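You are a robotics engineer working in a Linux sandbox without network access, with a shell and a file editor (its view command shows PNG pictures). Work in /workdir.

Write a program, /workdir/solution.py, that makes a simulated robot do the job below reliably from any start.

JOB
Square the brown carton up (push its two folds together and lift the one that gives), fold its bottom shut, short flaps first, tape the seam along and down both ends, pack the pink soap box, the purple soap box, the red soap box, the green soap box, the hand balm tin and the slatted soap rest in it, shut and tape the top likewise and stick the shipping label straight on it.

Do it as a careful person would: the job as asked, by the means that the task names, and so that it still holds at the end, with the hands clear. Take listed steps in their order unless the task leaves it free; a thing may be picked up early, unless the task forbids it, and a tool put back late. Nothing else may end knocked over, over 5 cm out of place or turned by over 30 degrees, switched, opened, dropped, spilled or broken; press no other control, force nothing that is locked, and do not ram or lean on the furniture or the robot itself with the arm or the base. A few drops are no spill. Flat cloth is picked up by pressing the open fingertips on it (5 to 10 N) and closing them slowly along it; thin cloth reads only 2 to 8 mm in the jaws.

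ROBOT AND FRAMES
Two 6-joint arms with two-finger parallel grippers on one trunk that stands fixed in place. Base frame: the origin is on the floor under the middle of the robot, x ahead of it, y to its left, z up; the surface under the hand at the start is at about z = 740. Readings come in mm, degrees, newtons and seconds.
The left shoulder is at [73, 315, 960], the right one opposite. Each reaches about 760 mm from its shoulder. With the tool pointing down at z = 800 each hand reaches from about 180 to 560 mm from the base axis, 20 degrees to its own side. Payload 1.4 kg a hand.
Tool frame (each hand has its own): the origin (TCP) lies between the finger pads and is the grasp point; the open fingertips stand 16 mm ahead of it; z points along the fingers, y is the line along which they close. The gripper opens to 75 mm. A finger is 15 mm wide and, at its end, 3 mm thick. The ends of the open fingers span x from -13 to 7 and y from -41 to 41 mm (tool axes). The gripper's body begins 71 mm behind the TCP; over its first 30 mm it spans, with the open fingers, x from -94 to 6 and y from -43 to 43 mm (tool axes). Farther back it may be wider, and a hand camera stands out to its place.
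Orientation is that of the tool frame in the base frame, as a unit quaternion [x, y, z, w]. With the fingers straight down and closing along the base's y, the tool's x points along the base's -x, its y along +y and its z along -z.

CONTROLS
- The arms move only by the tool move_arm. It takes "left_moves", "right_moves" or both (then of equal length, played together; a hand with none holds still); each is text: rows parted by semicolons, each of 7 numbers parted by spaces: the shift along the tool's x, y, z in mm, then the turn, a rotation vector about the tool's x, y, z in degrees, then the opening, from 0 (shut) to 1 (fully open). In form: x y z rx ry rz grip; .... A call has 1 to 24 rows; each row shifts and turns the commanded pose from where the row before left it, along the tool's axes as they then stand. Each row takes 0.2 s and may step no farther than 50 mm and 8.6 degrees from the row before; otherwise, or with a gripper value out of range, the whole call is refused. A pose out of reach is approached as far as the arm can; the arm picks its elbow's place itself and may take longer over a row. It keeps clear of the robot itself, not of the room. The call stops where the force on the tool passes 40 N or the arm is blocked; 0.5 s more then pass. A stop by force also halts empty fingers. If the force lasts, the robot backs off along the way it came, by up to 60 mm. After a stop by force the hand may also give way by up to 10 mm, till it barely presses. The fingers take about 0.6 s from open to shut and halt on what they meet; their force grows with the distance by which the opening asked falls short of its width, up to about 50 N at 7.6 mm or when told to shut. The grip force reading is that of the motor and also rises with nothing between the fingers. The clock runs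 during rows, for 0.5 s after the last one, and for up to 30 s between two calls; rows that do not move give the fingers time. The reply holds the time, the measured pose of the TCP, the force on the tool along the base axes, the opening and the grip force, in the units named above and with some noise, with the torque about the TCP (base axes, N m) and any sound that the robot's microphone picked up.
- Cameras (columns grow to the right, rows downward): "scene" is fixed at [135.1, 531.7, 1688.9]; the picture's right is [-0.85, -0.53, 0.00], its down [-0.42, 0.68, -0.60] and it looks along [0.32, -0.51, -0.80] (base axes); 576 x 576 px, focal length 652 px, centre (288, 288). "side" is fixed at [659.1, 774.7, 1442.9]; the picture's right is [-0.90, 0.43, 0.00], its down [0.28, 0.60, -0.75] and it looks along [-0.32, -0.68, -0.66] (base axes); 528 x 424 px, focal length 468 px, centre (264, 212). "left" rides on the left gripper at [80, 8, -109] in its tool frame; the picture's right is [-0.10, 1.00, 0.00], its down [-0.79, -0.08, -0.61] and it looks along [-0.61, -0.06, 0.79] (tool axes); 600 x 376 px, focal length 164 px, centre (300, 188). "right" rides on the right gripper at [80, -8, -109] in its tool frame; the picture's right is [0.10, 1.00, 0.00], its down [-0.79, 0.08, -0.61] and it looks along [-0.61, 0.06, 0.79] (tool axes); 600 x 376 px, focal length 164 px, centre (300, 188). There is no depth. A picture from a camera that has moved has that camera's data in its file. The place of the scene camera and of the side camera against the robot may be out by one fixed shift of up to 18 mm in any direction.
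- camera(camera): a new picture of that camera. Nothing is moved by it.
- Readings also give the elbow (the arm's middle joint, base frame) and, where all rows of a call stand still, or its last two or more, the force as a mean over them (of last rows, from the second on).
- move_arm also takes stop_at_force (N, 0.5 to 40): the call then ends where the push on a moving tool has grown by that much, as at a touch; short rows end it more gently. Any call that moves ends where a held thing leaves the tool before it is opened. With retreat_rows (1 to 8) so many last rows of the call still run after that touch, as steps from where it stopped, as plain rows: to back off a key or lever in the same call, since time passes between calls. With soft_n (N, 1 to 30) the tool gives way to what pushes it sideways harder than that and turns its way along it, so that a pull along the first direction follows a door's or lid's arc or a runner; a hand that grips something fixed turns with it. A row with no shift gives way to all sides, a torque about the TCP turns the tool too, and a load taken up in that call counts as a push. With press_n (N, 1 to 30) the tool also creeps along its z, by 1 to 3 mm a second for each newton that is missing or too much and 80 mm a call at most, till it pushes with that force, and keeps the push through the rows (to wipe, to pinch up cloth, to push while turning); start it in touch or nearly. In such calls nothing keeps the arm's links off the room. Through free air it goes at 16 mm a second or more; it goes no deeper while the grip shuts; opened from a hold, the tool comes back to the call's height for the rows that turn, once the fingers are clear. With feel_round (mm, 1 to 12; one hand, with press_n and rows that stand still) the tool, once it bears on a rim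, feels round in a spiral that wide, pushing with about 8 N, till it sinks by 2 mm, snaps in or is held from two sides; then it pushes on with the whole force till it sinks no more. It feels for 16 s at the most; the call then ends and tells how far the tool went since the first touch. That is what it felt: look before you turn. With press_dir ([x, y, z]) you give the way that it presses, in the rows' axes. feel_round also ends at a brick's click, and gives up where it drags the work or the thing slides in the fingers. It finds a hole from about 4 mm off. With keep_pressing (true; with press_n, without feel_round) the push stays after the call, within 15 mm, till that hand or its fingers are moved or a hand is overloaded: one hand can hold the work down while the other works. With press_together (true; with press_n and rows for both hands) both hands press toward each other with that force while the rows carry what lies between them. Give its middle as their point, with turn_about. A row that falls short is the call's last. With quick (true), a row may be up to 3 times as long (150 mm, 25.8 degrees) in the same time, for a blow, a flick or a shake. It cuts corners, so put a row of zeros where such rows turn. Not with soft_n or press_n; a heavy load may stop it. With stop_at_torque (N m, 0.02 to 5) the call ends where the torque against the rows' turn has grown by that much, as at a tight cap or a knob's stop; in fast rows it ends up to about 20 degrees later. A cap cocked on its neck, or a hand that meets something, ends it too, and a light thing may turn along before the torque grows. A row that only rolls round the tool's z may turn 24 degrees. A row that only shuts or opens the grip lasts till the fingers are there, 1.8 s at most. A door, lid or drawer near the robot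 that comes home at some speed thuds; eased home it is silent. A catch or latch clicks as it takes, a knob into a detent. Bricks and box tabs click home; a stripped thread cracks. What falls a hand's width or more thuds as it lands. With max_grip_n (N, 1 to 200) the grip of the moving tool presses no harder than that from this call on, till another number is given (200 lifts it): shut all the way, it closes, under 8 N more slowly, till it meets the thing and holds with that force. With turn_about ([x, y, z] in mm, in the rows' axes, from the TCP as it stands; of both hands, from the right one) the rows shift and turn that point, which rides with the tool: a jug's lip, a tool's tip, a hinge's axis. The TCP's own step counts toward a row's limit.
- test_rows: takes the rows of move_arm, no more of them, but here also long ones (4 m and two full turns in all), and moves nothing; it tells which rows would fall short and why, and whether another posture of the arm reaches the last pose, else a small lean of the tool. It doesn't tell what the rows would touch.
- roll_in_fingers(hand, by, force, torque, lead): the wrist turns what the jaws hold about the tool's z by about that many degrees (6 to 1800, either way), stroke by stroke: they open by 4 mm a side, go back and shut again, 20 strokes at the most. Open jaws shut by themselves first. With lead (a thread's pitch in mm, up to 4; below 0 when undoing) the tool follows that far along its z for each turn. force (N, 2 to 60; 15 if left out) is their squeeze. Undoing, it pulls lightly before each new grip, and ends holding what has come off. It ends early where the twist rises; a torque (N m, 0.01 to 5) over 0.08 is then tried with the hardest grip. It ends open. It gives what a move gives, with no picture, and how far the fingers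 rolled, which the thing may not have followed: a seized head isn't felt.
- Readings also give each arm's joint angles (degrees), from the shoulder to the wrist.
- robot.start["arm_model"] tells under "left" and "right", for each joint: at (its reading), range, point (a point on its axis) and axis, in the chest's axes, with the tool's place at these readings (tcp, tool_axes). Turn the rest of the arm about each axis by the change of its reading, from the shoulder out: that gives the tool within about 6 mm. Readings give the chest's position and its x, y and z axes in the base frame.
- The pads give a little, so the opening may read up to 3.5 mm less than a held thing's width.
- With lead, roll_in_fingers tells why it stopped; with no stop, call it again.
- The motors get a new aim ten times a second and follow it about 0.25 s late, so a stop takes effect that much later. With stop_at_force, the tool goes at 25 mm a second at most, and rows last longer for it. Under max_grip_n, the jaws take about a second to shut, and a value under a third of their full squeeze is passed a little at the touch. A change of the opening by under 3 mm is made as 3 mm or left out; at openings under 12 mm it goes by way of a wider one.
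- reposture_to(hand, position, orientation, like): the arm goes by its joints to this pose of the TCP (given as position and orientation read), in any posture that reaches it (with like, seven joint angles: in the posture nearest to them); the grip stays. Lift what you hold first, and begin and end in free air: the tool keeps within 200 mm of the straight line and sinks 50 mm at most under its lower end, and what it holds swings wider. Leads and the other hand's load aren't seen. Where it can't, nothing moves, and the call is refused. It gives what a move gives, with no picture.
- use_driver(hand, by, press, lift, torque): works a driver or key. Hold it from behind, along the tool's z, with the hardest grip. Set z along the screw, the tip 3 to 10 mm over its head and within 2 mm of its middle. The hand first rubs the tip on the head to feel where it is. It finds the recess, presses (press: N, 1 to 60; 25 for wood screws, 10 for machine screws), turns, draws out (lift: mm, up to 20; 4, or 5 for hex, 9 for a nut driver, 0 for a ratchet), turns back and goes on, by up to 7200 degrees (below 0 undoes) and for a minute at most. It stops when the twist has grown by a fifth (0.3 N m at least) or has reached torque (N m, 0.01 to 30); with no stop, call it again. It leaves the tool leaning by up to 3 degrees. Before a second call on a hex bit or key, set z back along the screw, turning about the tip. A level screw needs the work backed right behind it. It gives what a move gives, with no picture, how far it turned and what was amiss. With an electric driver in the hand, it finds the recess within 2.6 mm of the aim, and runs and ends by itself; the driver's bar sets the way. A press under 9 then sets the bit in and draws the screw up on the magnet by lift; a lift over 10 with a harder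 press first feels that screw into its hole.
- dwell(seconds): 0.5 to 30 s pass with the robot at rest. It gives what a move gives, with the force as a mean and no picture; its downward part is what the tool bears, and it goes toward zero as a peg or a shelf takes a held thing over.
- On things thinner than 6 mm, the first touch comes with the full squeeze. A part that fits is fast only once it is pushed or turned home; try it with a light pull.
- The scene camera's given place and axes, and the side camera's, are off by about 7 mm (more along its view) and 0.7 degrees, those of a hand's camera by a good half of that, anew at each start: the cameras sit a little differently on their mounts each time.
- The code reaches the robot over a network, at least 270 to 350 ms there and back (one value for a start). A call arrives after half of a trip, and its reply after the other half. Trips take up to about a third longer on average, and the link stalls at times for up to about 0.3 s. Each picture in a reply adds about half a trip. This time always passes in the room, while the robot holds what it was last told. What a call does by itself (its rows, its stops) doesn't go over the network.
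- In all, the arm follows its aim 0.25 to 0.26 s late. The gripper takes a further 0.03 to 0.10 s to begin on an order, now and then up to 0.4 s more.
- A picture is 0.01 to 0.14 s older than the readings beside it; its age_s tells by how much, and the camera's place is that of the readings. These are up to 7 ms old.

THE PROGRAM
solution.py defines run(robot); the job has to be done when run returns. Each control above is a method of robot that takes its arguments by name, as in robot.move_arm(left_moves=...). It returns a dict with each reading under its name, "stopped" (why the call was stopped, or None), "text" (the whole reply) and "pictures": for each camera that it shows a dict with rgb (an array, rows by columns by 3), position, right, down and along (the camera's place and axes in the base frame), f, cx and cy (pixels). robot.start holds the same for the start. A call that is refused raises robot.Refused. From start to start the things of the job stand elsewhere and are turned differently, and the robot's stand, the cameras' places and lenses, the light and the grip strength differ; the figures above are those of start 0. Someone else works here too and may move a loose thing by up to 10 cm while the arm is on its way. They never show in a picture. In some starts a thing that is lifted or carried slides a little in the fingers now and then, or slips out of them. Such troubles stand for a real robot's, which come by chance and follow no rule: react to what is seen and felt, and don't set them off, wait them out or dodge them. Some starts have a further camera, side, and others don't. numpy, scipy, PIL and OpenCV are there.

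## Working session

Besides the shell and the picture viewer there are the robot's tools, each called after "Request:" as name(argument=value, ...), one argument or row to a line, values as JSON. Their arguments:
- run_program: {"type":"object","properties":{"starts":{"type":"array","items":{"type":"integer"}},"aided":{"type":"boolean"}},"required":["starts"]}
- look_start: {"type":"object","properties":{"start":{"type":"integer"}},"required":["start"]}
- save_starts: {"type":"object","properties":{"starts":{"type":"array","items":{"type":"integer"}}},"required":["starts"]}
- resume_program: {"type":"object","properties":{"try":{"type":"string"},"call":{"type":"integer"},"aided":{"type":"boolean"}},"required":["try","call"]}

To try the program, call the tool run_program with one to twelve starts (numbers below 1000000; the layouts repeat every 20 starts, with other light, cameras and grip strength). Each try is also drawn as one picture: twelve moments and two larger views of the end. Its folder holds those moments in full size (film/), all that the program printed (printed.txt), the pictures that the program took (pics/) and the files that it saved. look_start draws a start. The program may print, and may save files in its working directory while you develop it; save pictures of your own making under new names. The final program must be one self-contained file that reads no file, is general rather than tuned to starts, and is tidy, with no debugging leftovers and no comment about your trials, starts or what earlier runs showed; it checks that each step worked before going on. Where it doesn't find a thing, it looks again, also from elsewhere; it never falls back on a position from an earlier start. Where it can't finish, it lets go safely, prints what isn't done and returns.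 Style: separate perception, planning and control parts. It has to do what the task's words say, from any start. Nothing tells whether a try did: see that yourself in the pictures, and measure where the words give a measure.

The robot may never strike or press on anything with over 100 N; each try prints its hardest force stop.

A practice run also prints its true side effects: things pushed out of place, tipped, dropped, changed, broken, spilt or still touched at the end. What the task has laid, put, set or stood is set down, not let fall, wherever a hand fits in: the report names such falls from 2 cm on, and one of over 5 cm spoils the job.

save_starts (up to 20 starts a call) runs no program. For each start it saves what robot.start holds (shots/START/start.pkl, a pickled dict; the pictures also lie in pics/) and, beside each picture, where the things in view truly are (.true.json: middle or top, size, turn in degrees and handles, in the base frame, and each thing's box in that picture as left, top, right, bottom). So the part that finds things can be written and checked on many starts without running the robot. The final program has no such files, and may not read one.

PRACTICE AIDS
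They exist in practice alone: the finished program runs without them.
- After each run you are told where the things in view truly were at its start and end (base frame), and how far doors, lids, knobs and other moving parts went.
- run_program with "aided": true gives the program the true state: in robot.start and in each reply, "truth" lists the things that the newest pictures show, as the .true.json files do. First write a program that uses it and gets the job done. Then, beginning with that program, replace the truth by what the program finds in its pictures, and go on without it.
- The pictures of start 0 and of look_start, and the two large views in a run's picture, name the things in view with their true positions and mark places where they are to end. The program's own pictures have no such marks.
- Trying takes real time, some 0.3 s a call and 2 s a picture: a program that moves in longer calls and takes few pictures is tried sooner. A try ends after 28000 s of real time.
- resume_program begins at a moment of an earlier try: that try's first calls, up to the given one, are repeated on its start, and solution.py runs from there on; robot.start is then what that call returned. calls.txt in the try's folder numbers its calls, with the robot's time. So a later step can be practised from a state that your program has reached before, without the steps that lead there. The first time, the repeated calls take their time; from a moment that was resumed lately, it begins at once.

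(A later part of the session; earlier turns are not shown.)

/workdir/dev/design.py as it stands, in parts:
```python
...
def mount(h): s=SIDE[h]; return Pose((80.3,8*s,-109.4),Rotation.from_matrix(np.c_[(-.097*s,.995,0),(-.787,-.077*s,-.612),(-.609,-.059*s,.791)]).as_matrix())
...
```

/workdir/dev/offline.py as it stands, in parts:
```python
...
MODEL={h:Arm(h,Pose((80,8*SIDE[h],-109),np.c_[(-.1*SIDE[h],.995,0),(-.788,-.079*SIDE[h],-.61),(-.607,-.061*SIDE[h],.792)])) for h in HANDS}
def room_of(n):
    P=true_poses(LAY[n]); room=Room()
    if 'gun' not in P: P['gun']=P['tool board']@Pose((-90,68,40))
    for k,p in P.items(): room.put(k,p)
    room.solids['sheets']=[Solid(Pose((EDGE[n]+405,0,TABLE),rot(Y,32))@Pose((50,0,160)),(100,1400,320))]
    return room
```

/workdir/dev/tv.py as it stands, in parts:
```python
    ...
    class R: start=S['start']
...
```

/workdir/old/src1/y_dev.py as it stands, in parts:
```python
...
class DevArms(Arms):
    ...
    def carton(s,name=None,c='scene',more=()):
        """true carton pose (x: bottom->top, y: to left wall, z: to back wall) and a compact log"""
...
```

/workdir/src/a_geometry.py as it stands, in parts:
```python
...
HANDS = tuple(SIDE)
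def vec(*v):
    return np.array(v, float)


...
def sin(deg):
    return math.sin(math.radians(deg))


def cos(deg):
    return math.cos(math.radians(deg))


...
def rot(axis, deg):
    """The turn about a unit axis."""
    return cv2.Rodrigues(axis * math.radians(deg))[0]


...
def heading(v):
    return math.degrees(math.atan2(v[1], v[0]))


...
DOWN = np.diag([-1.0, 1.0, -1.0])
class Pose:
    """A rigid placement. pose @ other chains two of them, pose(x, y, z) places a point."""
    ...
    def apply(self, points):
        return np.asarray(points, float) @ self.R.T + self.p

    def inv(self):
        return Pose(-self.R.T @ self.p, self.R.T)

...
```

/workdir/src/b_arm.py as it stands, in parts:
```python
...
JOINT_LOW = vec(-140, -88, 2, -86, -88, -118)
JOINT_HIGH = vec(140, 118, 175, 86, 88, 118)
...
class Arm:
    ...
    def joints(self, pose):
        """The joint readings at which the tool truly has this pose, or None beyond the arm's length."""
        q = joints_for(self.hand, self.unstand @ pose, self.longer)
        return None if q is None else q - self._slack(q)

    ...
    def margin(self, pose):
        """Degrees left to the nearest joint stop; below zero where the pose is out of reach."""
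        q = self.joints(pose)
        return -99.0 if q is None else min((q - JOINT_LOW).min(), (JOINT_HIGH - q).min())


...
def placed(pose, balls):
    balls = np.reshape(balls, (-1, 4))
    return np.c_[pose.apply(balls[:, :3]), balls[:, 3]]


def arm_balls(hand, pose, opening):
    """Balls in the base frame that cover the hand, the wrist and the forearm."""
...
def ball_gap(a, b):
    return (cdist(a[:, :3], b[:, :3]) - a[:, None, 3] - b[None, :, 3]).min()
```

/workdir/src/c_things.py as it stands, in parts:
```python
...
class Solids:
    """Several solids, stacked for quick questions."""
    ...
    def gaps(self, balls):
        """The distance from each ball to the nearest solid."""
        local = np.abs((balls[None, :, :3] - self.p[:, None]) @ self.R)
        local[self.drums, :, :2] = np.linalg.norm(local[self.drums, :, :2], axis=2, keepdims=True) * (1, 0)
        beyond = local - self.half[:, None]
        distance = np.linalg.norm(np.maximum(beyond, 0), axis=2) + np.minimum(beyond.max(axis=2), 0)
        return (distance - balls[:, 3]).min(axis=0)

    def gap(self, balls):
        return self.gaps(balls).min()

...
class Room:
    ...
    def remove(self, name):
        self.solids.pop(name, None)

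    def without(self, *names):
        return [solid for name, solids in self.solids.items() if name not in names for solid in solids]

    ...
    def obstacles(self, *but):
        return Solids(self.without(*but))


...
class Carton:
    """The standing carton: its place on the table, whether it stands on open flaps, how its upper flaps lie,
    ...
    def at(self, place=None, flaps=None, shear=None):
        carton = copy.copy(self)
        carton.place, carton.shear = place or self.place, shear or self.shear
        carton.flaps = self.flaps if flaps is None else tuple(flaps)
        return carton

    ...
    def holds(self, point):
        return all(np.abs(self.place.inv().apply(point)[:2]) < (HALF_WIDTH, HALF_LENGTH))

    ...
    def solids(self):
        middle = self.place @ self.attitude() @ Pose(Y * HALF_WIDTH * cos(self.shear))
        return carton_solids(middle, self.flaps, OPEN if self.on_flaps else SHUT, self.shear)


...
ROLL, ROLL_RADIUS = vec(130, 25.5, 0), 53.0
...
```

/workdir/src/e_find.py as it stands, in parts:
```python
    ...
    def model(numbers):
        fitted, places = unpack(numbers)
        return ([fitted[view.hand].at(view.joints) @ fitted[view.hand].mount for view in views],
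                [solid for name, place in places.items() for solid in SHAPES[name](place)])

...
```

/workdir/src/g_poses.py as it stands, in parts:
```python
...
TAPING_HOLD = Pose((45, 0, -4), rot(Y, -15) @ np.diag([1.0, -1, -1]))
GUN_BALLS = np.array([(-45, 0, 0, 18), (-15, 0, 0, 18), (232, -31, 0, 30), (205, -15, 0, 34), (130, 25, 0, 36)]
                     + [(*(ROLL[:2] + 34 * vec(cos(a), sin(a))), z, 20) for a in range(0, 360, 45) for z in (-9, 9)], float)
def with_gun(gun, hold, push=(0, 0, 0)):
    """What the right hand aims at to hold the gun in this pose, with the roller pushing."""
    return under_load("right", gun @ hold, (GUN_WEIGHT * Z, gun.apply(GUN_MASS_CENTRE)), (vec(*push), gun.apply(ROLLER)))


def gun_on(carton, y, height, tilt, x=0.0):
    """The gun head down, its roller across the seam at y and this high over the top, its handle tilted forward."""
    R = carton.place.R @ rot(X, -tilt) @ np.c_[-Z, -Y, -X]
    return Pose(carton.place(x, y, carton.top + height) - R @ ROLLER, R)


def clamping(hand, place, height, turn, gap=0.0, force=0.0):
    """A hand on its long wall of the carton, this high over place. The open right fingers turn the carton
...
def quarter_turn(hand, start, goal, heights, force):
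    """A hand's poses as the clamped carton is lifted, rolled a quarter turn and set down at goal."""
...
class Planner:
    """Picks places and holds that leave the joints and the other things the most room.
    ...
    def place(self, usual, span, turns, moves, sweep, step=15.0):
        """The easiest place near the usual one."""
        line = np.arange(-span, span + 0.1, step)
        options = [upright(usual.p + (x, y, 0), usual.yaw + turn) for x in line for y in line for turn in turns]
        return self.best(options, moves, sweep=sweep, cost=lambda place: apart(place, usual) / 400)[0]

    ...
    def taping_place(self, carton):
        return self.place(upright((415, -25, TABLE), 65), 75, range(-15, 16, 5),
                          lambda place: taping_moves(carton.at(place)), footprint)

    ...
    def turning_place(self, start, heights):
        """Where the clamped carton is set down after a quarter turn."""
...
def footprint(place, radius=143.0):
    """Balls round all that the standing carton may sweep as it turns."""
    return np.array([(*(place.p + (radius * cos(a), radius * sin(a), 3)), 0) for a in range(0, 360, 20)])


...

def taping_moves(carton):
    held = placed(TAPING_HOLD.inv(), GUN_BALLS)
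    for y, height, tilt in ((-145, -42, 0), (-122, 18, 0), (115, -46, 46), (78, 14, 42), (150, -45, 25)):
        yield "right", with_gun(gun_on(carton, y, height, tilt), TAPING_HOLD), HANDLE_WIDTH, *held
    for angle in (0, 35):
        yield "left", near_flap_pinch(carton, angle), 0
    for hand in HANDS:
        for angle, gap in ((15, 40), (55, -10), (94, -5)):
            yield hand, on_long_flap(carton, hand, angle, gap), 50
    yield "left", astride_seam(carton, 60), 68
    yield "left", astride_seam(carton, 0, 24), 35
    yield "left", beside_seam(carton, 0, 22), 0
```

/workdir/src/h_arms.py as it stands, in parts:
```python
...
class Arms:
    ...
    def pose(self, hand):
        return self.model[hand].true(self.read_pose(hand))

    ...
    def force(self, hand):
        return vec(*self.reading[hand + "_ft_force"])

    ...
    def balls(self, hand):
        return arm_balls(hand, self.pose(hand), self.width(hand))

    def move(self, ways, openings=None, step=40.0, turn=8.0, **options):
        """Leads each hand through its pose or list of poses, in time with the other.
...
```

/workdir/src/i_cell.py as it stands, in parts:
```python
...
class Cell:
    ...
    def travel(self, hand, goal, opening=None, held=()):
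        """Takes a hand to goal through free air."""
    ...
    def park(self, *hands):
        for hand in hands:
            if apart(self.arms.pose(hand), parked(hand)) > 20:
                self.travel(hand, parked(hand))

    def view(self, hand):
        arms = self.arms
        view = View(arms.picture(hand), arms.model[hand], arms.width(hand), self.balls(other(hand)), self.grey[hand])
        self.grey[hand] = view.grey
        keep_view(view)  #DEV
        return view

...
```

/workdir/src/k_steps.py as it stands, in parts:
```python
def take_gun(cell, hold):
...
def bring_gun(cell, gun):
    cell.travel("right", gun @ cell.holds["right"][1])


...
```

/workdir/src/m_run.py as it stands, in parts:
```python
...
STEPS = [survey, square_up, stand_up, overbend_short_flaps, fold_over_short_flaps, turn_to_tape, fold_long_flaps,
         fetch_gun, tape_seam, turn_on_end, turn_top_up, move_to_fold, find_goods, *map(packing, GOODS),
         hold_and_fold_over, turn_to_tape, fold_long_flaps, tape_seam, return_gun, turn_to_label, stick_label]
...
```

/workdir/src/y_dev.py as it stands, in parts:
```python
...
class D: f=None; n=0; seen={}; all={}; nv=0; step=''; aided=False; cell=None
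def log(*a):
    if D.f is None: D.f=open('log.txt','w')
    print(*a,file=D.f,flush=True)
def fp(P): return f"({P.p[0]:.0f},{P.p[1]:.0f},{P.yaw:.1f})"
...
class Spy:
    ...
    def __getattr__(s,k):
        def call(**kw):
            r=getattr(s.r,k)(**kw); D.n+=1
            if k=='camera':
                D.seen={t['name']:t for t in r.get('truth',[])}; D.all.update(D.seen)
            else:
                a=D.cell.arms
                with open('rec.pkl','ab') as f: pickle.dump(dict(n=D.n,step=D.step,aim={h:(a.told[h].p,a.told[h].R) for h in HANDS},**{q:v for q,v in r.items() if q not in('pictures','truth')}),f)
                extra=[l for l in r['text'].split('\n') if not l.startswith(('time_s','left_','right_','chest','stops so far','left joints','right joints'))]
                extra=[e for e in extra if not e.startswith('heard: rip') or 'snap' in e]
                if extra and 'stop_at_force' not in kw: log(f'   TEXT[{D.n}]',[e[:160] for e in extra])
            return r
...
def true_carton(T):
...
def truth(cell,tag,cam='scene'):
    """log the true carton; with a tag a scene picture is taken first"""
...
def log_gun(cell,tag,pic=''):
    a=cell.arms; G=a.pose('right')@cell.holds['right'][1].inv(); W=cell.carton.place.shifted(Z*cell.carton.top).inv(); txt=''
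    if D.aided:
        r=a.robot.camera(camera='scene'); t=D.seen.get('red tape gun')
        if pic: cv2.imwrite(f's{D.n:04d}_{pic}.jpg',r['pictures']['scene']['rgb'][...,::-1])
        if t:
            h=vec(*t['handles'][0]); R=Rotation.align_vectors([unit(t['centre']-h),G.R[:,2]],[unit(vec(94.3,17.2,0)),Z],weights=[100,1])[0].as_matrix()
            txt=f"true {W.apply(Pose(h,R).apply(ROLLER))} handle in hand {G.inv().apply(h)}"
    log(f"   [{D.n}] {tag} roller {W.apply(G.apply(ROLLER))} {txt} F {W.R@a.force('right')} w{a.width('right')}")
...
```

View /workdir/tmp/a.png

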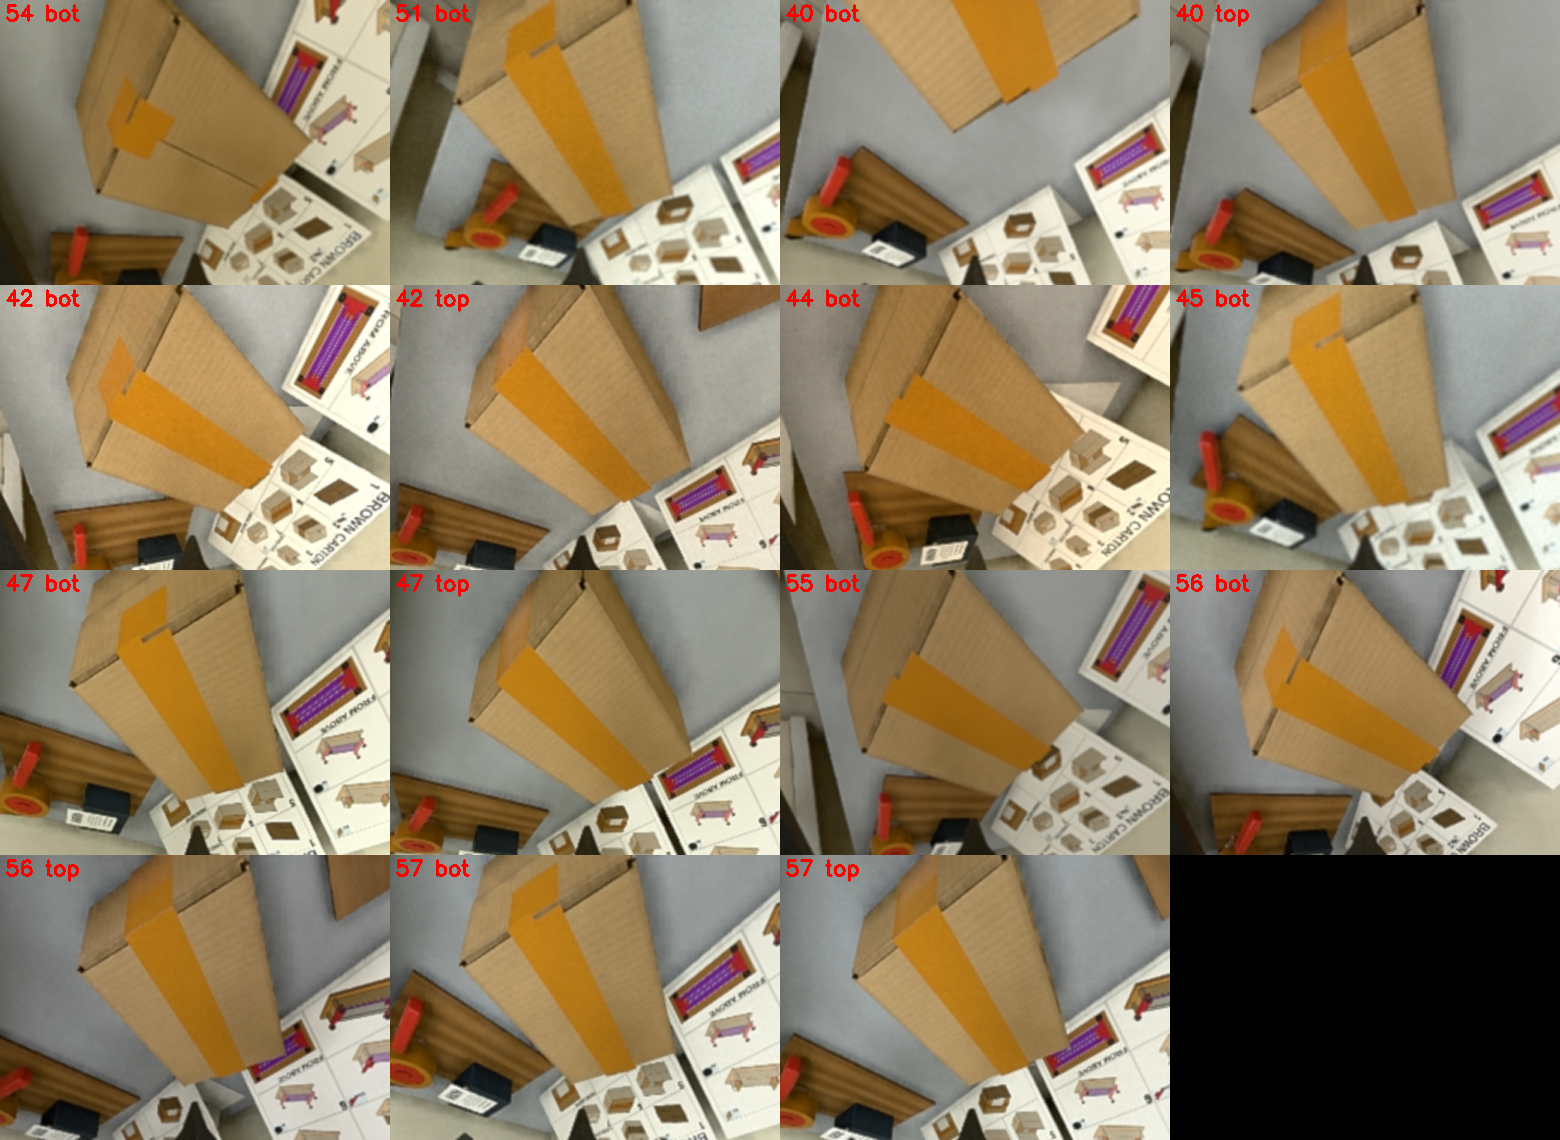

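```bash
cd /workdir && for s in 44 55 40 47; do ./lg 80 $s '== 8 ' | sed -n '1,/== 9/p' | grep -v 'head pan' | sed 's/np.float64(\([-0-9]*\.[0-9]\)[0-9]*)/\1/; s/handle in hand/hih/' | grep -v 'gun (' | cut -c1-170; done
```

```text
#### 080_start44
== 8 tape_seam [182] t=382.0 real 468
 holds at [1.4 67.6 -10.6]
 [195] TRUE shut (416,-0,64.4) z131 up[-57 -0 -0.1] flaps 90 90 92 91 shear 87.6
 [198] (-150, -43.0, 0, 0, 0) roller [0.6 -149.6 -44.8] true [2.9 -149.3 -47.1] hih [2.2 -0.8 -2.3] F [-2.9 4.4 -5.3] w21.9
 [200] (-129, -43.0, 0, 6.5, 0) roller [-0.9 -119.4 -46 ] true [-1 -128.2 -49.1] hih [2 2.7 0.4] F [-0.3 -3.5 -4.1] w21.9
 [202] (-129, -15, 0, 5, 2) roller [3.2 -121 -15 ] true [3.6 -127.2 -17.9] hih [2.2 2.1 0.1] F [-1.2 -0.5 -6.6] w21.9
 [204] (-107, 14, 0, 1.5, -5) roller [1.4 -105.5 15.7] true [2.9 -109.6 15.5] hih [-0.3 0.1 -0.6] F [-2.2 1.1 0.6] w21.9
 [206] (-34, 14, 3, 1.5, -8) roller [2.4 -34.7 15.7] true [4.3 -40.6 16.1] hih [-0.8 0.3 -1.2] F [1.3 -1.8 6.7] w21.9
 [210] TRUE beside (416,-0,64.2) z131 up[-57 -0.2 -0 ] flaps 90 90 92 91 shear 87.6
 [212] (78, 14, 42, 1.5, -8) roller [0.5 85 12.9] true [1.6 80.8 14.5] hih [0.8 -2.6 -1.1] F [-1.1 -1.6 3 ] w21.9
 [214] (115, -20, 45, -4, -2) roller [-6.5 83.5 12 ] true [-4 82 16.7] hih [-2.8 -5.2 -0.3] F [0.7 1 5.1] w21.9
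 [216] (115, -74.1, 46, -5, -2) roller [2.1 59.6 -1.6] true [1.4 51 15.7] hih [-2.9 -2.7 -0.9] F [-0.2 2 10.5] w22.6
 [218] (115, -78.1, 34, -4, 0) roller [16.2 46.4 2.7] true [13 35.8 16 ] hih [-2.6 -3 -1.8] F [-1.9 1.3 10 ] w22.6
 [220] (115, -78.1, 28, -5, 0) roller [18.5 44 4.9] true [15.8 31.3 17.5] hih [-2.6 -3.6 -1.4] F [-1 0.3 8.3] w22.6
 [222] (115, -78.1, 22, -6, 0) roller [26.4 35.7 8 ] true [23.7 23.3 19.4] hih [-3.5 -3.5 -2.7] F [-0.4 1.5 7.9] w22.4
 no snap
 TEXT[223] ['heard: snap']
 standing (417,1,65.5) flaps [88 90 90 84] sh 87.8 sure 0.86
 [237] TRUE (416,-0,64.2) z131 up[-57 0.1 -0.1] flaps 90 90 92 91 shear 87.6
== 9 turn_on_end [238] t=501.1 real 659
#### 080_start55
== 8 tape_seam [181] t=366.9 real 456
 holds at [2.5 65.8 -10.1]
 [193] TRUE shut (417,-28,65.0) z131 up[-57 -0 -0.1] flaps 90 90 93 93 shear 87.6
 [196] (-150, -43.0, 0, 0, 0) roller [0.1 -150.5 -45.2] true [2.5 -151.1 -49 ] hih [3.9 1.7 -3.9] F [-1.8 4.1 -5.1] w21.8
 [198] (-129, -43.0, 0, 6.5, 0) roller [0.2 -120.5 -45.7] true [-3.1 -128 -49.4] hih [3.2 5.7 -1.5] F [-1.2 -4.8 -3.6] w21.8
 [200] (-129, -15, 0, 5, 2) roller [0.4 -122.4 -13.7] true [0.1 -129.2 -17.6] hih [3.4 4.7 -2 ] F [-0.1 -3.3 -3.9] w21.8
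 [202] (-107, 14, 0, 1.5, -5) roller [1.9 -105.2 16.5] true [2.8 -110.2 15 ] hih [1.2 3 -2.2] F [-0.5 -2.8 6.2] w21.8
 [204] (-34, 14, 3, 1.5, -8) roller [4.2 -34.6 16.7] true [5.6 -37.6 15.6] hih [1.3 2.8 -2.3] F [0.8 -3.3 8 ] w21.8
 [208] TRUE beside (418,-28,64.9) z131 up[-57 -0.2 -0 ] flaps 90 90 93 93 shear 87.6
 [210] (78, 14, 42, 1.5, -8) roller [3.2 82 16.5] true [6 75.3 16.5] hih [3.9 0.2 -3.8] F [-0.6 -1.6 3.7] w21.8
 [212] (115, -20, 45, -4, -2) roller [-4.2 82.1 16.5] true [-1.6 78.9 16.2] hih [2.3 -1.7 -4.5] F [0.6 1.4 5.1] w21.8
 [214] (115, -75.0, 46, -5, -2) roller [4.3 61.4 4.5] true [3.6 51.4 16.9] hih [1 -2.3 -4.3] F [-0.9 2.5 12 ] w22.7
 [216] (115, -79.0, 34, -4, 0) roller [16.7 48 8 ] true [15.4 34.5 17.6] hih [2.3 -0.7 -4.2] F [-1.8 0.1 8.9] w22.8
 [218] (115, -79.0, 28, -5, 0) roller [21.3 43.2 9.7] true [22.4 31.3 17.9] hih [0.9 -0.9 -4.1] F [-1 0.6 7.5] w22.8
 [220] (115, -79.0, 22, -6, 0) roller [28.7 35.2 10.9] true [30.2 20.9 19.5] hih [0.7 -1.4 -4.5] F [-1.7 1.6 6.4] w22.8
 no snap
 TEXT[221] ['heard: snap']
 standing (416,-28,66.2) flaps [84 83 87 81] sh 87.9 sure 0.90
 [234] TRUE (417,-29,65.2) z131 up[-57 -0 -0] flaps 90 90 93 93 shear 87.6
== 9 turn_on_end [235] t=479.6 real 642
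#### 080_start40
== 8 tape_seam [193] t=387.9 real 484
 holds at [2.8 65.7 -9 ]
 [205] TRUE shut (425,-24,67.7) z131 up[-57 -0 -0.1] flaps 90 90 93 91 shear 87.6
 [208] (-150, -43.0, 0, 0, 0) roller [2.1 -148.7 -47.2] true [1.6 -146.8 -51.6] hih [4.8 0.9 -4 ] F [-1.3 4.2 -5.3] w21.8
 [210] (-129, -43.0, 0, 6.5, 0) roller [1.3 -121.5 -48.4] true [-0.6 -130.8 -53.9] hih [4.7 4.5 -1.6] F [2.3 -10.8 -3.3] w21.8
 [212] (-129, -15, 0, 5, 2) roller [1 -122.8 -17.3] true [-0.1 -128.1 -22.4] hih [4.9 4.5 -2.3] F [-1 -2.5 -6 ] w21.8
 [214] (-107, 14, 0, 1.5, -5) roller [-6.7 -122.8 3.1] true [-8 -128.6 -2.2] hih [5.1 3.2 -2.6] F [0.6 -4.4 -2.7] w21.8
 [216] (-34, 14, 3, 1.5, -8) roller [-6.8 -108.2 5.3] true [-11 -124.1 2.9] hih [5.2 3.9 -3 ] F [1.4 -12.3 -2 ] w22.1
 [220] TRUE beside (322,18,62.9) z131 up[-57 0 0.1] flaps 90 90 93 90 shear None
 [222] (78, 14, 42, 1.5, -8) roller [-44 37.9 -1 ] true [-49.7 23.7 4 ] hih [6.6 0.3 -4.2] F [-2.8 -10.5 0.1] w22.1
 [224] (115, -20, 45, -4, -2) roller [17.9 82.8 15 ] true [18.8 78.4 16.3] hih [1.7 -3.9 -5.4] F [-0.2 0.8 3.2] w21.8
 [226] (115, -90.9, 46, -5, -2) roller [21.1 60.3 5.1] true [23.1 52.1 17.4] hih [-0 -2.7 -4.9] F [-0.5 1.6 12.7] w23.0
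 [228] (115, -94.9, 34, -4, 0) roller [26.1 47.6 8 ] true [25.8 36.8 18.2] hih [0.3 -1.6 -5.2] F [0.1 0.5 7.6] w23.0
 [230] (115, -94.9, 28, -5, 0) roller [33.3 38.3 9 ] true [32.8 26.3 18.9] hih [-0 -1.7 -6 ] F [2.7 -0.3 7.7] w23.0
 TEXT[231] ['heard: snap']
 [232] (115, -94.9, 22, -6, 0) roller [6.8 15.3 -24.1] true [2.5 -1.3 -18.5] hih [4.6 0.4 -4.1] F [-0.3 -5.7 0.7] w22.7
 TEXT[236] ['heard: snap']
 standing (405,-27,82.7) flaps [90 87 90 90] sh 85.9 sure 0.09
 [246] TRUE (296,95,73.0) z131 up[-57 0 0] flaps 90 90 93 90 shear 87.6
 standing (294,97,74.0) flaps [88 83 86 90] sh 87.4 sure 0.88
 [246] TRUE (296,95,73.0) z131 up[-57 0 0] flaps 90 90 93 90 shear 87.6
== 9 turn_on_end [247] t=493.8 real 666
#### 080_start47
== 8 tape_seam [192] t=375.7 real 478
 holds at [2.8 67.7 -10.8]
 [205] TRUE shut (417,-29,64.5) z131 up[-57 -0 -0.1] flaps 90 90 92 92 shear 87.6
 [208] (-150, -43.0, 0, 0, 0) roller [-0.8 -150.6 -43 ] true [-0.3 -149.4 -46.7] hih [4.4 3.6 -2.3] F [-0.9 2.5 -6.2] w21.8
 [210] (-129, -43.0, 0, 6.5, 0) roller [-0.2 -121.7 -43 ] true [-2.3 -130.2 -46.7] hih [3.4 7.6 0.6] F [-0.2 -5.6 -3.4] w21.8
 [212] (-129, -15, 0, 5, 2) roller [2.8 -122.6 -11.2] true [2.5 -130.5 -15.9] hih [4.5 6.8 0.2] F [1.6 -7.1 -2.5] w21.8
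 [214] (-107, 14, 0, 1.5, -5) roller [-0.1 -95 16.9] true [-0.4 -99.1 14.9] hih [1.9 4.9 -0.3] F [1.3 -2.7 5.1] w21.8
 [216] (-34, 14, 3, 1.5, -8) roller [0.6 -30.4 15.9] true [1.7 -33.2 15.8] hih [0.5 4.9 -0.8] F [0.8 -2.5 7.2] w21.8
 [220] TRUE beside (417,-29,64.6) z131 up[-57 -0.1 -0 ] flaps 90 90 92 92 shear 87.6
 [222] (78, 14, 42, 1.5, -8) roller [2 84.6 14.2] true [2.6 79.9 15.2] hih [2.3 3.6 -1.5] F [1.2 -1 4.4] w21.8
 TEXT[223] ['heard: rip, snap, rip, snap']
 [224] (115, -20, 45, -4, -2) roller [-3.6 122.7 -25.1] true [-1.9 126.2 -27.3] hih [-0.2 -0.8 -2.3] F [1.6 5.4 -0.8] w21.8
 [226] (115, -35.7, 46, -5, -2) roller [-0.5 120.9 -41.7] true [-0.5 124.9 -43.9] hih [-0.7 -1.2 -2.4] F [-2.3 4.2 -4.6] w21.8
 TEXT[227] ['heard: snap']
 [228] (115, -39.7, 34, -4, 0) roller [4.4 124.1 -40.2] true [0.5 128.7 -42.9] hih [0.4 -1.9 -3.4] F [-0.1 6.4 -4.6] w21.8
 standing (417,-26,65.9) flaps [85 86 86 82] sh 88.5 sure 0.85
 [243] TRUE (417,-29,64.4) z131 up[-57 0.1 -0.1] flaps 90 90 92 92 shear 87.6
== 9 turn_on_end [244] t=485.6 real 661
```

```bash
cd /workdir
cat > tmp/x1.py <<'E'
def probe(cell,tag):
    truth(cell,''); C=true_carton(D.seen); a=cell.arms
    if C is None: return
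    # carton frame of truth: x through the tube, y along the seam, z across
    for h,pts in (('right',[(-8,32,16),(-8,-32,16),(-94,42,-55),(-94,-42,-55),(-41,40,-36),(-41,-40,-36)]),('left',[(-8,0,16),(7,0,16),(-94,10,-55),(-94,-10,-55),(80,8,-109)])):
        log('   ',tag,h,*[C.inv().apply(a.pose(h)(*p)) for p in pts],'F',a.force(h),'T',a.reading[h+'_torque'])
def roll_over(cell, offset, heights, becomes):
    arms, start = cell.arms, cell.carton.place @ Pose(offset[0] * Y)
    goal = cell.plan.turning_place(start, heights)
    for hand in HANDS:
        cell.travel(hand, clamping(hand, start, heights[0] + 60, 0, 50), 65 * (hand == "right"))
    arms.move({hand: clamping(hand, start, heights[0], 0, 22) for hand in HANDS}); probe(cell,'gap')
    arms.move({hand: [clamping(hand, start, heights[0], 0, force=force) for force in (0, 9)] for hand in HANDS}, step=10); probe(cell,'clamp')
    ways = {hand: quarter_turn(hand, start, goal, heights, 9) for hand in HANDS}
    arms.move({hand: way[:2] for hand, way in ways.items()}, step=7); probe(cell,'lift')
    for i in range(2,10):
        arms.move({hand: way[i] for hand, way in ways.items()}, step=18, turn=7); probe(cell,f'p{i}')
    raise SystemError
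E
./rs 80_51 9 "$(cat tmp/x1.py)"
```

```text
080_start51 232
```

Request:
resume_program(
  try="080_start51",
  call=232,
  aided=true,
)

```text
start 51: the program ran to its end; ended at 492 s after 25 calls; force stops 0; side effects: pk carton is still touched; pk carton back is still touched; picture: runs/081_start51/film.png
truly, at the start (base frame, mm): brown carton middle [448.0, 121.0, 742.0], turned -101.0 degrees; pink soap box middle [396.0, 411.0, 766.0], turned -92.0 degrees; brown carton inside top [404.0, 129.0, 823.0], turned -101.0 degrees; purple soap box middle [388.0, 321.0, 766.0], turned -94.0 degrees; red soap box middle [508.0, 401.0, 766.0], turned -96.0 degrees; green soap box middle [500.0, 311.0, 766.0], turned -98.0 degrees; hand balm tin middle [608.0, 394.0, 763.0], turned -95.0 degrees; slatted soap rest middle [616.0, 301.0, 760.0], turned -5.0 degrees; shipping label middle [589.0, -420.0, 826.0], turned -83.0 degrees; brown carton back bottom flap middle [327.0, -18.0, 751.0], turned to 0.0 degrees (shut 90.0, open 0.0); brown carton back wall middle [416.0, -36.0, 751.0], turned to 178.0 degrees (shut 90.0, open 0.0); brown carton front bottom flap middle [359.0, 139.0, 742.0], turned to 0.0 degrees (shut 90.0, open 0.0); brown carton left bottom flap middle [369.0, 168.0, 748.0], turned to 0.0 degrees (shut 90.0, open 0.0); brown carton back top flap middle [506.0, -54.0, 751.0], turned to 0.0 degrees (shut 90.0, open 0.0); brown carton left wall middle [454.0, 150.0, 748.0], turned to 2.0 degrees (shut 90.0, open 0.0); brown carton front top flap middle [538.0, 102.0, 742.0], turned to 0.0 degrees (shut 90.0, open 0.0)
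truly, at the end (base frame, mm): brown carton middle [372.0, -59.0, 882.0], turned -18.0 degrees; pink soap box middle [396.0, 411.0, 766.0], turned -92.0 degrees; brown carton inside top [402.0, 17.0, 929.0], turned -18.0 degrees; purple soap box middle [388.0, 321.0, 766.0], turned -94.0 degrees; red soap box middle [508.0, 401.0, 766.0], turned -96.0 degrees; green soap box middle [500.0, 311.0, 766.0], turned -98.0 degrees; hand balm tin middle [608.0, 394.0, 763.0], turned -95.0 degrees; slatted soap rest middle [616.0, 301.0, 760.0], turned -5.0 degrees; shipping label middle [589.0, -420.0, 826.0], turned -83.0 degrees; brown carton back wall middle [429.0, 95.0, 886.0], turned to 92.4 degrees (shut 90.0, open 0.0); brown carton back bottom flap middle [421.0, 53.0, 935.0], turned to 90.3 degrees (shut 90.0, open 0.0); brown carton front bottom flap middle [390.0, -23.0, 934.0], turned to 90.2 degrees (shut 90.0, open 0.0); brown carton back top flap middle [420.0, 101.0, 796.0], turned to 0.0 degrees (shut 90.0, open 0.0); brown carton front top flap middle [364.0, -52.0, 792.0], turned to 0.9 degrees (shut 90.0, open 0.0); brown carton left bottom flap middle [337.0, 36.0, 938.0], turned to 90.2 degrees (shut 90.0, open 0.0); brown carton right wall middle [506.0, -15.0, 872.0], turned to 87.6 degrees (shut 90.0, open 0.0)
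truly, parts that move: brown carton back bottom flap turns from 90 (shut) to 0 (open) degrees: 0 at the start, -9.2 to 90.3 on the way, 90.3 at the end; brown carton back wall turns from 90 (shut) to 0 (open) degrees: 178 at the start, 45 to 178 on the way, 92.4 at the end; brown carton front bottom flap turns from 90 (shut) to 0 (open) degrees: 0 at the start, -4.7 to 90.3 on the way, 90.2 at the end; brown carton left bottom flap turns from 90 (shut) to 0 (open) degrees: 0 at the start, 0 to 151 on the way, 90.2 at the end; brown carton back top flap turns from 90 (shut) to 0 (open) degrees: 0 at the start, -0.5 to 2.7 on the way, 0 at the end; brown carton left wall turns from 90 (shut) to 0 (open) degrees: 2 at the start, 2 to 135 on the way, 87.6 at the end; brown carton front top flap turns from 90 (shut) to 0 (open) degrees: 0 at the start, -1.1 to 1.9 on the way, 0.9 at the end; brown carton left top flap turns from 90 (shut) to 0 (open) degrees: 0 at the start, 0 to 3.8 on the way, 1.1 at the end
```

```bash
cd /workdir && ./lg 81 | cut -c1-230
```

```text
#### 081_start51
== 9 turn_on_end [232] t=463.8 real 0
 [236] TRUE (418,-30,64.0) z131 up[-57 -0 0.1] flaps 90 90 ? 90 shear 87.6
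 gap right [28.7 28 -96 ] [-20.2 -13.3 -94.8] [-35.5 119.4 -102.5] [-99.7 65.3 -101 ] [-2.5 76.7 -118.5] [-63.6 25.1 -117.1] F [-1.9 -1 1.3] T [-0.05, 0.05, 0.03]
 gap left [-3.5 -8 100.1] [7.6 1.5 103.4] [-104.5 -38.3 137.8] [-111.5 -25.5 124.1] [-7 96.7 211.7] F [2.1 -0.2 0.3] T [0.01, 0.08, 0.01]
 [238] TRUE (420,-27,62.6) z132 up[-57 0.1 -0.1] flaps 90 90 ? 90 shear 87.6
 clamp right [30.8 25 -81 ] [-18.1 -16.3 -79.4] [-33.5 116.5 -87.4] [-97.7 62.3 -85.4] [-0.5 73.7 -103.5] [-61.7 22.1 -101.6] F [-5 -11 2.5] T [0.08, 0.0, -0.08]
 clamp left [-0.2 -7.4 78.5] [10.9 2.2 81.5] [-102.1 -35.5 115.2] [-108.7 -23.3 100.8] [-5.5 102.1 185.3] F [1.1 9.3 0 ] T [0.09, -0.07, 0.07]
 [240] TRUE (419,-27,61.9) z152 up[-55.6 -12.5 0.4] flaps 90 90 ? 90 shear 87.6
 lift right [19.2 27.4 -81.3] [-19.5 -23.6 -79.5] [-63.6 102.5 -88.1] [-114.3 35.5 -85.7] [-22.1 67.9 -104 ] [-70.4 4.2 -101.7] F [-4.6 -8.5 -2 ] T [0.12, -0.05, -0.15]
 lift left [-1.2 -7 79.4] [7.4 5 82.3] [-93.7 -57.6 117.2] [-103 -47.3 102.8] [-31.1 99.4 185.4] F [4.6 8.9 -2.7] T [-0.02, -0.08, 0.12]
 [242] TRUE (419,-24,64.3) z177 up[-51.9 -23.5 2.2] flaps 90 90 ? ? shear 87.6
 p2 right [1.9 35.8 -81.2] [-13.7 -26.3 -79.3] [-103.8 72.7 -80.3] [-124.3 -8.7 -77.7] [-53.3 57.3 -99.9] [-72.8 -20.2 -97.5] F [-3 -10.8 -2.8] T [0.11, -0.08, -0.13]
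 p2 left [-0.7 -7.2 79.4] [5.4 6.2 82.5] [-79.3 -76.8 118.4] [-91.1 -68.3 104.6] [-47.7 87.8 189.8] F [4.9 8.8 -1.3] T [0.07, -0.05, 0.09]
 [244] TRUE (418,-19,64.7) z196 up[-51.6 -23.9 4.2] flaps 90 90 ? ? shear 87.6
 p3 right [-8.1 35.5 -81.5] [-10.4 -28.4 -79.2] [-119.1 49.7 -75.7] [-122 -34.2 -72.7] [-67.4 45.1 -97.6] [-70.2 -34.8 -94.7] F [-3.5 -9.4 -1 ] T [0.04, -0.03, -0.18]
 p3 left [-1.1 -7.1 79.5] [5 6.3 82.2] [-78 -76.5 122.2] [-90.3 -68.2 108.8] [-44.4 89.1 190.5] F [4.5 9.1 -1.5] T [0.0, -0.04, 0.08]
 [246] TRUE (415,-14,64.9) z202 up[-51.4 -24 5.6] flaps 90 90 ? ? shear 87.6
 p4 right [-17.5 32 -81.1] [-6.5 -31 -78.9] [-128.7 23.2 -71.1] [-114.3 -59.5 -68.1] [-78 29.2 -94.9] [-64.3 -49.6 -92.1] F [-6.5 -10 -2.4] T [-0.04, -0.09, -0.17]
 p4 left [-0.9 -6.8 80 ] [5.3 6.7 82.3] [-76.6 -75.6 125.4] [-89.3 -67.5 112.2] [-41.4 90.7 190.9] F [6.3 8.2 0.9] T [0.05, -0.02, 0.13]
 [248] TRUE (412,-7,65.0) z203 up[-51.3 -24.1 6.2] shear 87.6
 p5 right [-24.9 26.6 -81.4] [-1.6 -32.9 -79.2] [-132 -4.2 -70 ] [-101.3 -82.4 -67.1] [-83.8 11.6 -94.5] [-54.6 -62.8 -91.7] F [-6.6 -10.7 -2 ] T [-0.12, -0.03, -0.13]
 p5 left [-1.2 -6.6 79.8] [5 6.9 81.8] [-76.1 -75.1 127.1] [-88.9 -67.3 113.9] [-41.4 92.7 189.1] F [4.9 8.7 0.5] T [0.05, 0.01, 0.09]
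 [250] TRUE (408,-1,64.9) z199 up[-51.1 -24.5 6.4] shear 87.6
 p6 right [-29.6 18.1 -81 ] [5.3 -35.6 -79 ] [-128.2 -33.6 -68.7] [-82.4 -104 -66 ] [-84.3 -8.5 -93.6] [-40.8 -75.5 -91 ] F [-6.7 -9.8 -1.4] T [-0.15, -0.07, -0.1]
 p6 left [-0.5 -6.5 79.7] [5.6 7.1 81.5] [-75.5 -74.3 127.9] [-88.2 -66.8 114.4] [-41.8 94.8 186.7] F [1.7 9.1 -0.6] T [-0.05, -0.04, 0.06]
 [252] TRUE (405,6,66.6) z190 up[-55.1 -13.4 5.8] flaps 90 90 ? 90 shear 87.6
 p7 right [-26.2 16.5 -81.3] [8 -37.6 -79.3] [-125.4 -33.9 -68.6] [-80.6 -104.9 -66 ] [-81.3 -9.3 -93.6] [-38.6 -76.9 -91.2] F [-5.9 -9.9 -0.8] T [-0.16, -0.06, 0.0]
 p7 left [-0.2 -6.5 79.6] [8.4 5.6 81.3] [-88.2 -56.9 127.2] [-98.9 -47.3 113.3] [-22.2 103 184.2] F [3.4 9.6 -0.8] T [0.0, -0.02, 0.09]
 [254] TRUE (402,12,68.1) z171 up[-56.8 -1.4 5 ] flaps 90 90 ? 90 shear 87.6
 p8 right [-24.1 16.1 -80.9] [9.2 -38.5 -78.9] [-124.1 -32.7 -68.4] [-80.4 -104.4 -65.8] [-79.6 -8.8 -93.4] [-38 -77.1 -90.9] F [-7 -9.8 -1.5] T [-0.07, -0.07, 0.05]
 p8 left [-0.9 -7 80 ] [10.2 3.1 81.7] [-98.6 -36.2 126.1] [-106.7 -24.8 111.8] [-0.8 106.8 182.4] F [3.9 8.9 1 ] T [0.0, 0.01, 0.09]
 [256] TRUE (400,17,70.6) z144 up[-56.6 6.5 1.6] flaps 90 90 ? 90 shear 87.6
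 p9 right [-16.4 13.8 -80.3] [19.5 -39.2 -78.4] [-114.3 -40.1 -74 ] [-67.2 -109.7 -71.6] [-70 -13.3 -96.1] [-25.1 -79.5 -93.8] F [-1.6 -11.4 -0.2] T [0.04, -0.07, 0.1]
 p9 left [-0.3 -6.8 79.7] [11.8 1.7 82.2] [-103.8 -22.8 119.4] [-109.4 -10.3 104.8] [8.7 105.5 183.4] F [3.4 11.7 0.2] T [0.02, 0.05, 0.12]
!! [256] SystemError() ['do:2284', 'turn_on_end:2082', 'roll_over:2444']
 [257] TRUE fail (400,17,70.7) z144 up[-56.6 6.4 1.6] flaps 90 90 ? 90 shear 87.6
```

```bash
cd /workdir
cat dev/offline.py | head -50; cat > tmp/g1.py <<'E'
exec(open('/workdir/dev/offline.py').read())
for n in (3,14,16,6,0):
    room=room_of(n); P=Planner(MODEL,room); room.remove('goods') 
    for onf in (True,False):
        c=Carton(Pose(),onf); pl=P.taping_place(c); c=c.at(pl); held=placed(TAPING_HOLD.inv(),GUN_BALLS); ob=room.obstacles('table','carton'); o=[]
        for y,h,t,push in ((-145,-42,0,0),(-122,18,0,0),(78,14,42,0),(110,14,48,0),(128,10,50,1),(128,-10,50,0),(122,-44,46,0),(122,-44,50,0),(122,-44,54,0),(150,-45,25,0)):
            p=with_gun(gun_on(c,y,h,t),TAPING_HOLD,c.place.R@(0,push,0)); q=MODEL['right'].joints(p); m=np.minimum(q-JOINT_LOW,JOINT_HIGH-q)
            o.append(f"{t}:j{m.argmin()}={m.min():.0f} g{ob.gap(np.vstack([arm_balls('right',p,24),placed(p,held)])):.0f}")
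        print(n,onf,fp(pl),' '.join(o))
E
python3 tmp/g1.py
```

```text
exec(open('/workdir/dev/tv.py').read())
LAY=pickle.load(open('/workdir/tmp/layouts.pkl','rb'))
EDGE={n:145 if n in(6,7,14,16,17) else 195 if n in(2,4,5,9) else 295 if n==11 else 245 for n in range(20)}
MODEL={h:Arm(h,Pose((80,8*SIDE[h],-109),np.c_[(-.1*SIDE[h],.995,0),(-.788,-.079*SIDE[h],-.61),(-.607,-.061*SIDE[h],.792)])) for h in HANDS}
def room_of(n):
    P=true_poses(LAY[n]); room=Room()
    if 'gun' not in P: P['gun']=P['tool board']@Pose((-90,68,40))
    for k,p in P.items(): room.put(k,p)
    room.solids['sheets']=[Solid(Pose((EDGE[n]+405,0,TABLE),rot(Y,32))@Pose((50,0,160)),(100,1400,320))]
    return room
3 True (415,-25,65.0) 0:j4=33 g119 0:j4=35 g169 42:j2=45 g78 48:j2=44 g27 50:j2=43 g4 50:j2=40 g4 46:j2=35 g23 50:j2=34 g10 54:j2=33 g-3 25:j2=41 g78
3 False (415,-25,65.0) 0:j4=33 g77 0:j4=35 g127 42:j2=31 g79 48:j2=31 g27 50:j2=31 g4 50:j2=29 g4 46:j2=25 g23 50:j2=25 g10 54:j3=22 g-3 25:j2=28 g71
14 True (385,-85,65.0) 0:j4=26 g60 0:j4=27 g109 42:j2=37 g71 48:j2=35 g23 50:j2=34 g-0 50:j2=30 g1 46:j2=25 g19 50:j2=23 g6 54:j2=22 g-5 25:j2=32 g70
14 False (385,-70,65.0) 0:j4=28 g17 0:j4=29 g67 42:j2=22 g70 48:j2=22 g16 50:j2=23 g-5 50:j2=20 g-5 46:j2=15 g11 50:j2=15 g-1 54:j2=16 g-9 25:j2=19 g61
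16 True (385,-85,65.0) 0:j4=26 g60 0:j4=27 g109 42:j2=37 g71 48:j2=35 g23 50:j2=34 g-0 50:j2=30 g1 46:j2=25 g19 50:j2=23 g6 54:j2=22 g-5 25:j2=32 g70
16 False (385,-70,65.0) 0:j4=28 g17 0:j4=29 g67 42:j2=22 g70 48:j2=22 g16 50:j2=23 g-5 50:j2=20 g-5 46:j2=15 g11 50:j2=15 g-1 54:j2=16 g-9 25:j2=19 g61
6 True (385,-85,65.0) 0:j4=26 g60 0:j4=27 g109 42:j2=37 g71 48:j2=35 g23 50:j2=34 g-0 50:j2=30 g1 46:j2=25 g19 50:j2=23 g6 54:j2=22 g-5 25:j2=32 g70
6 False (385,-70,65.0) 0:j4=28 g17 0:j4=29 g67 42:j2=22 g70 48:j2=22 g16 50:j2=23 g-5 50:j2=20 g-5 46:j2=15 g11 50:j2=15 g-1 54:j2=16 g-9 25:j2=19 g61
0 True (415,-25,65.0) 0:j4=33 g119 0:j4=35 g169 42:j2=45 g78 48:j2=44 g27 50:j2=43 g4 50:j2=40 g4 46:j2=35 g23 50:j2=34 g10 54:j2=33 g-3 25:j2=41 g78
0 False (415,-25,65.0) 0:j4=33 g77 0:j4=35 g127 42:j2=31 g79 48:j2=31 g27 50:j2=31 g4 50:j2=29 g4 46:j2=25 g23 50:j2=25 g10 54:j3=22 g-3 25:j2=28 g71
```

```bash
cd /workdir && cat > tmp/g1.py <<'E'
exec(open('/workdir/dev/offline.py').read())
src=open('/workdir/src/g_poses.py').read()
a=src.index('def taping_moves'); t=src[a:].replace("(115, -46, 46), (78, 14, 42)","(122, -20, 49), (122, -46, 50), (130, 10, 43)")
exec(t)
for n in (3,14,6,11,9):
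    room=room_of(n); P=Planner(MODEL,room); room.remove('goods') 
    for onf in (True,False):
        c=Carton(Pose(),onf); pl=P.taping_place(c); c=c.at(pl); held=placed(TAPING_HOLD.inv(),GUN_BALLS); ob=room.obstacles('table','carton'); o=[]
        names=[k for k,v in room.solids.items() if k not in('table','carton') for s in v]
        for i,(h,p,op,*hd) in enumerate(taping_moves(c)):
            B=np.vstack([arm_balls(h,p,op),placed(p,hd)]); g=ob.gaps(B); m=MODEL[h].margin(p)
            if g.min()<12 or m<7:
                k=int(np.argmin([Solids([s]).gap(B) for s in room.without('table','carton')]))
                o.append(f"{i}{h[0]}:m{m:.0f} g{g.min():.0f} ball{g.argmin()} {names[k]}{k}")
        print(n,onf,fp(pl),f"foot {ob.gap(footprint(pl)):.0f}",' | '.join(o))
E
python3 tmp/g1.py
```

```text
3 True (430,-25,65.0) foot 77 
3 False (430,-25,65.0) foot 77 
14 True (400,-40,70.0) foot 8 3r:m25 g10 ball39 robot1
14 False (400,-100,60.0) foot 8 0r:m28 g11 ball52 sheets24 | 2r:m18 g12 ball39 robot1 | 3r:m15 g8 ball39 robot1
6 True (400,-40,70.0) foot 8 3r:m25 g10 ball39 robot1
6 False (400,-100,60.0) foot 8 0r:m28 g11 ball52 sheets24 | 2r:m18 g12 ball39 robot1 | 3r:m15 g8 ball39 robot1
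11 True (430,-25,65.0) foot 81 
11 False (430,-25,65.0) foot 81 
9 True (430,-25,65.0) foot 27 
9 False (430,-25,65.0) foot 27 
```

```bash
cd /workdir && cat > tmp/x2.py <<'E'
def tape_seam(cell):
    arms, carton = cell.arms, cell.carton
    take_gun(cell, TAPING_HOLD)
    _, hold = cell.holds["right"]
    for k,(y,h,t) in enumerate(((-165,-5,0),(-175,40,0))):
        bring_gun(cell, gun_on(carton, y, h, t)); log_gun(cell,'at','g')
        target=gun_on(carton, y, h, t).apply(ROLL)
        for bearing,el,dist in ((0,35,300),(0,60,260),(-40,40,260),(40,40,300)):
            d=carton.place.R@rot(Z,bearing)@vec(0,cos(el),sin(el))
            best=None
            for roll in range(-60,61,15):
                facing=rot(Z,heading(-d))@rot(Y,el-90); R=facing@rot(Z,roll)@rot(Y,10)@DOWN
                P=Pose(target+d*dist-R@arms.model['left'].mount.p,R)
                m=min(arms.model['left'].margin(P)-abs(roll)/10,cell.room.obstacles().gap(arm_balls('left',P,0))-10,ball_gap(arm_balls('left',P,0),cell.balls('right'))-20)
                if best is None or m>best[0]: best=m,P
            log('look',bearing,el,dist,f'{best[0]:.0f}')
            if best[0]>0:
                cell.travel('left',best[1],0); cell.view('left')
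        cell.park('left')
    raise SystemError
STEPS[8]=tape_seam
E
./rs 80_54 8 "$(cat tmp/x2.py)"; sed -i "s/'stops so far','left joints'/'stops so far','head pan','left joints'/" src/y_dev.py
```

```text
080_start54 191
```

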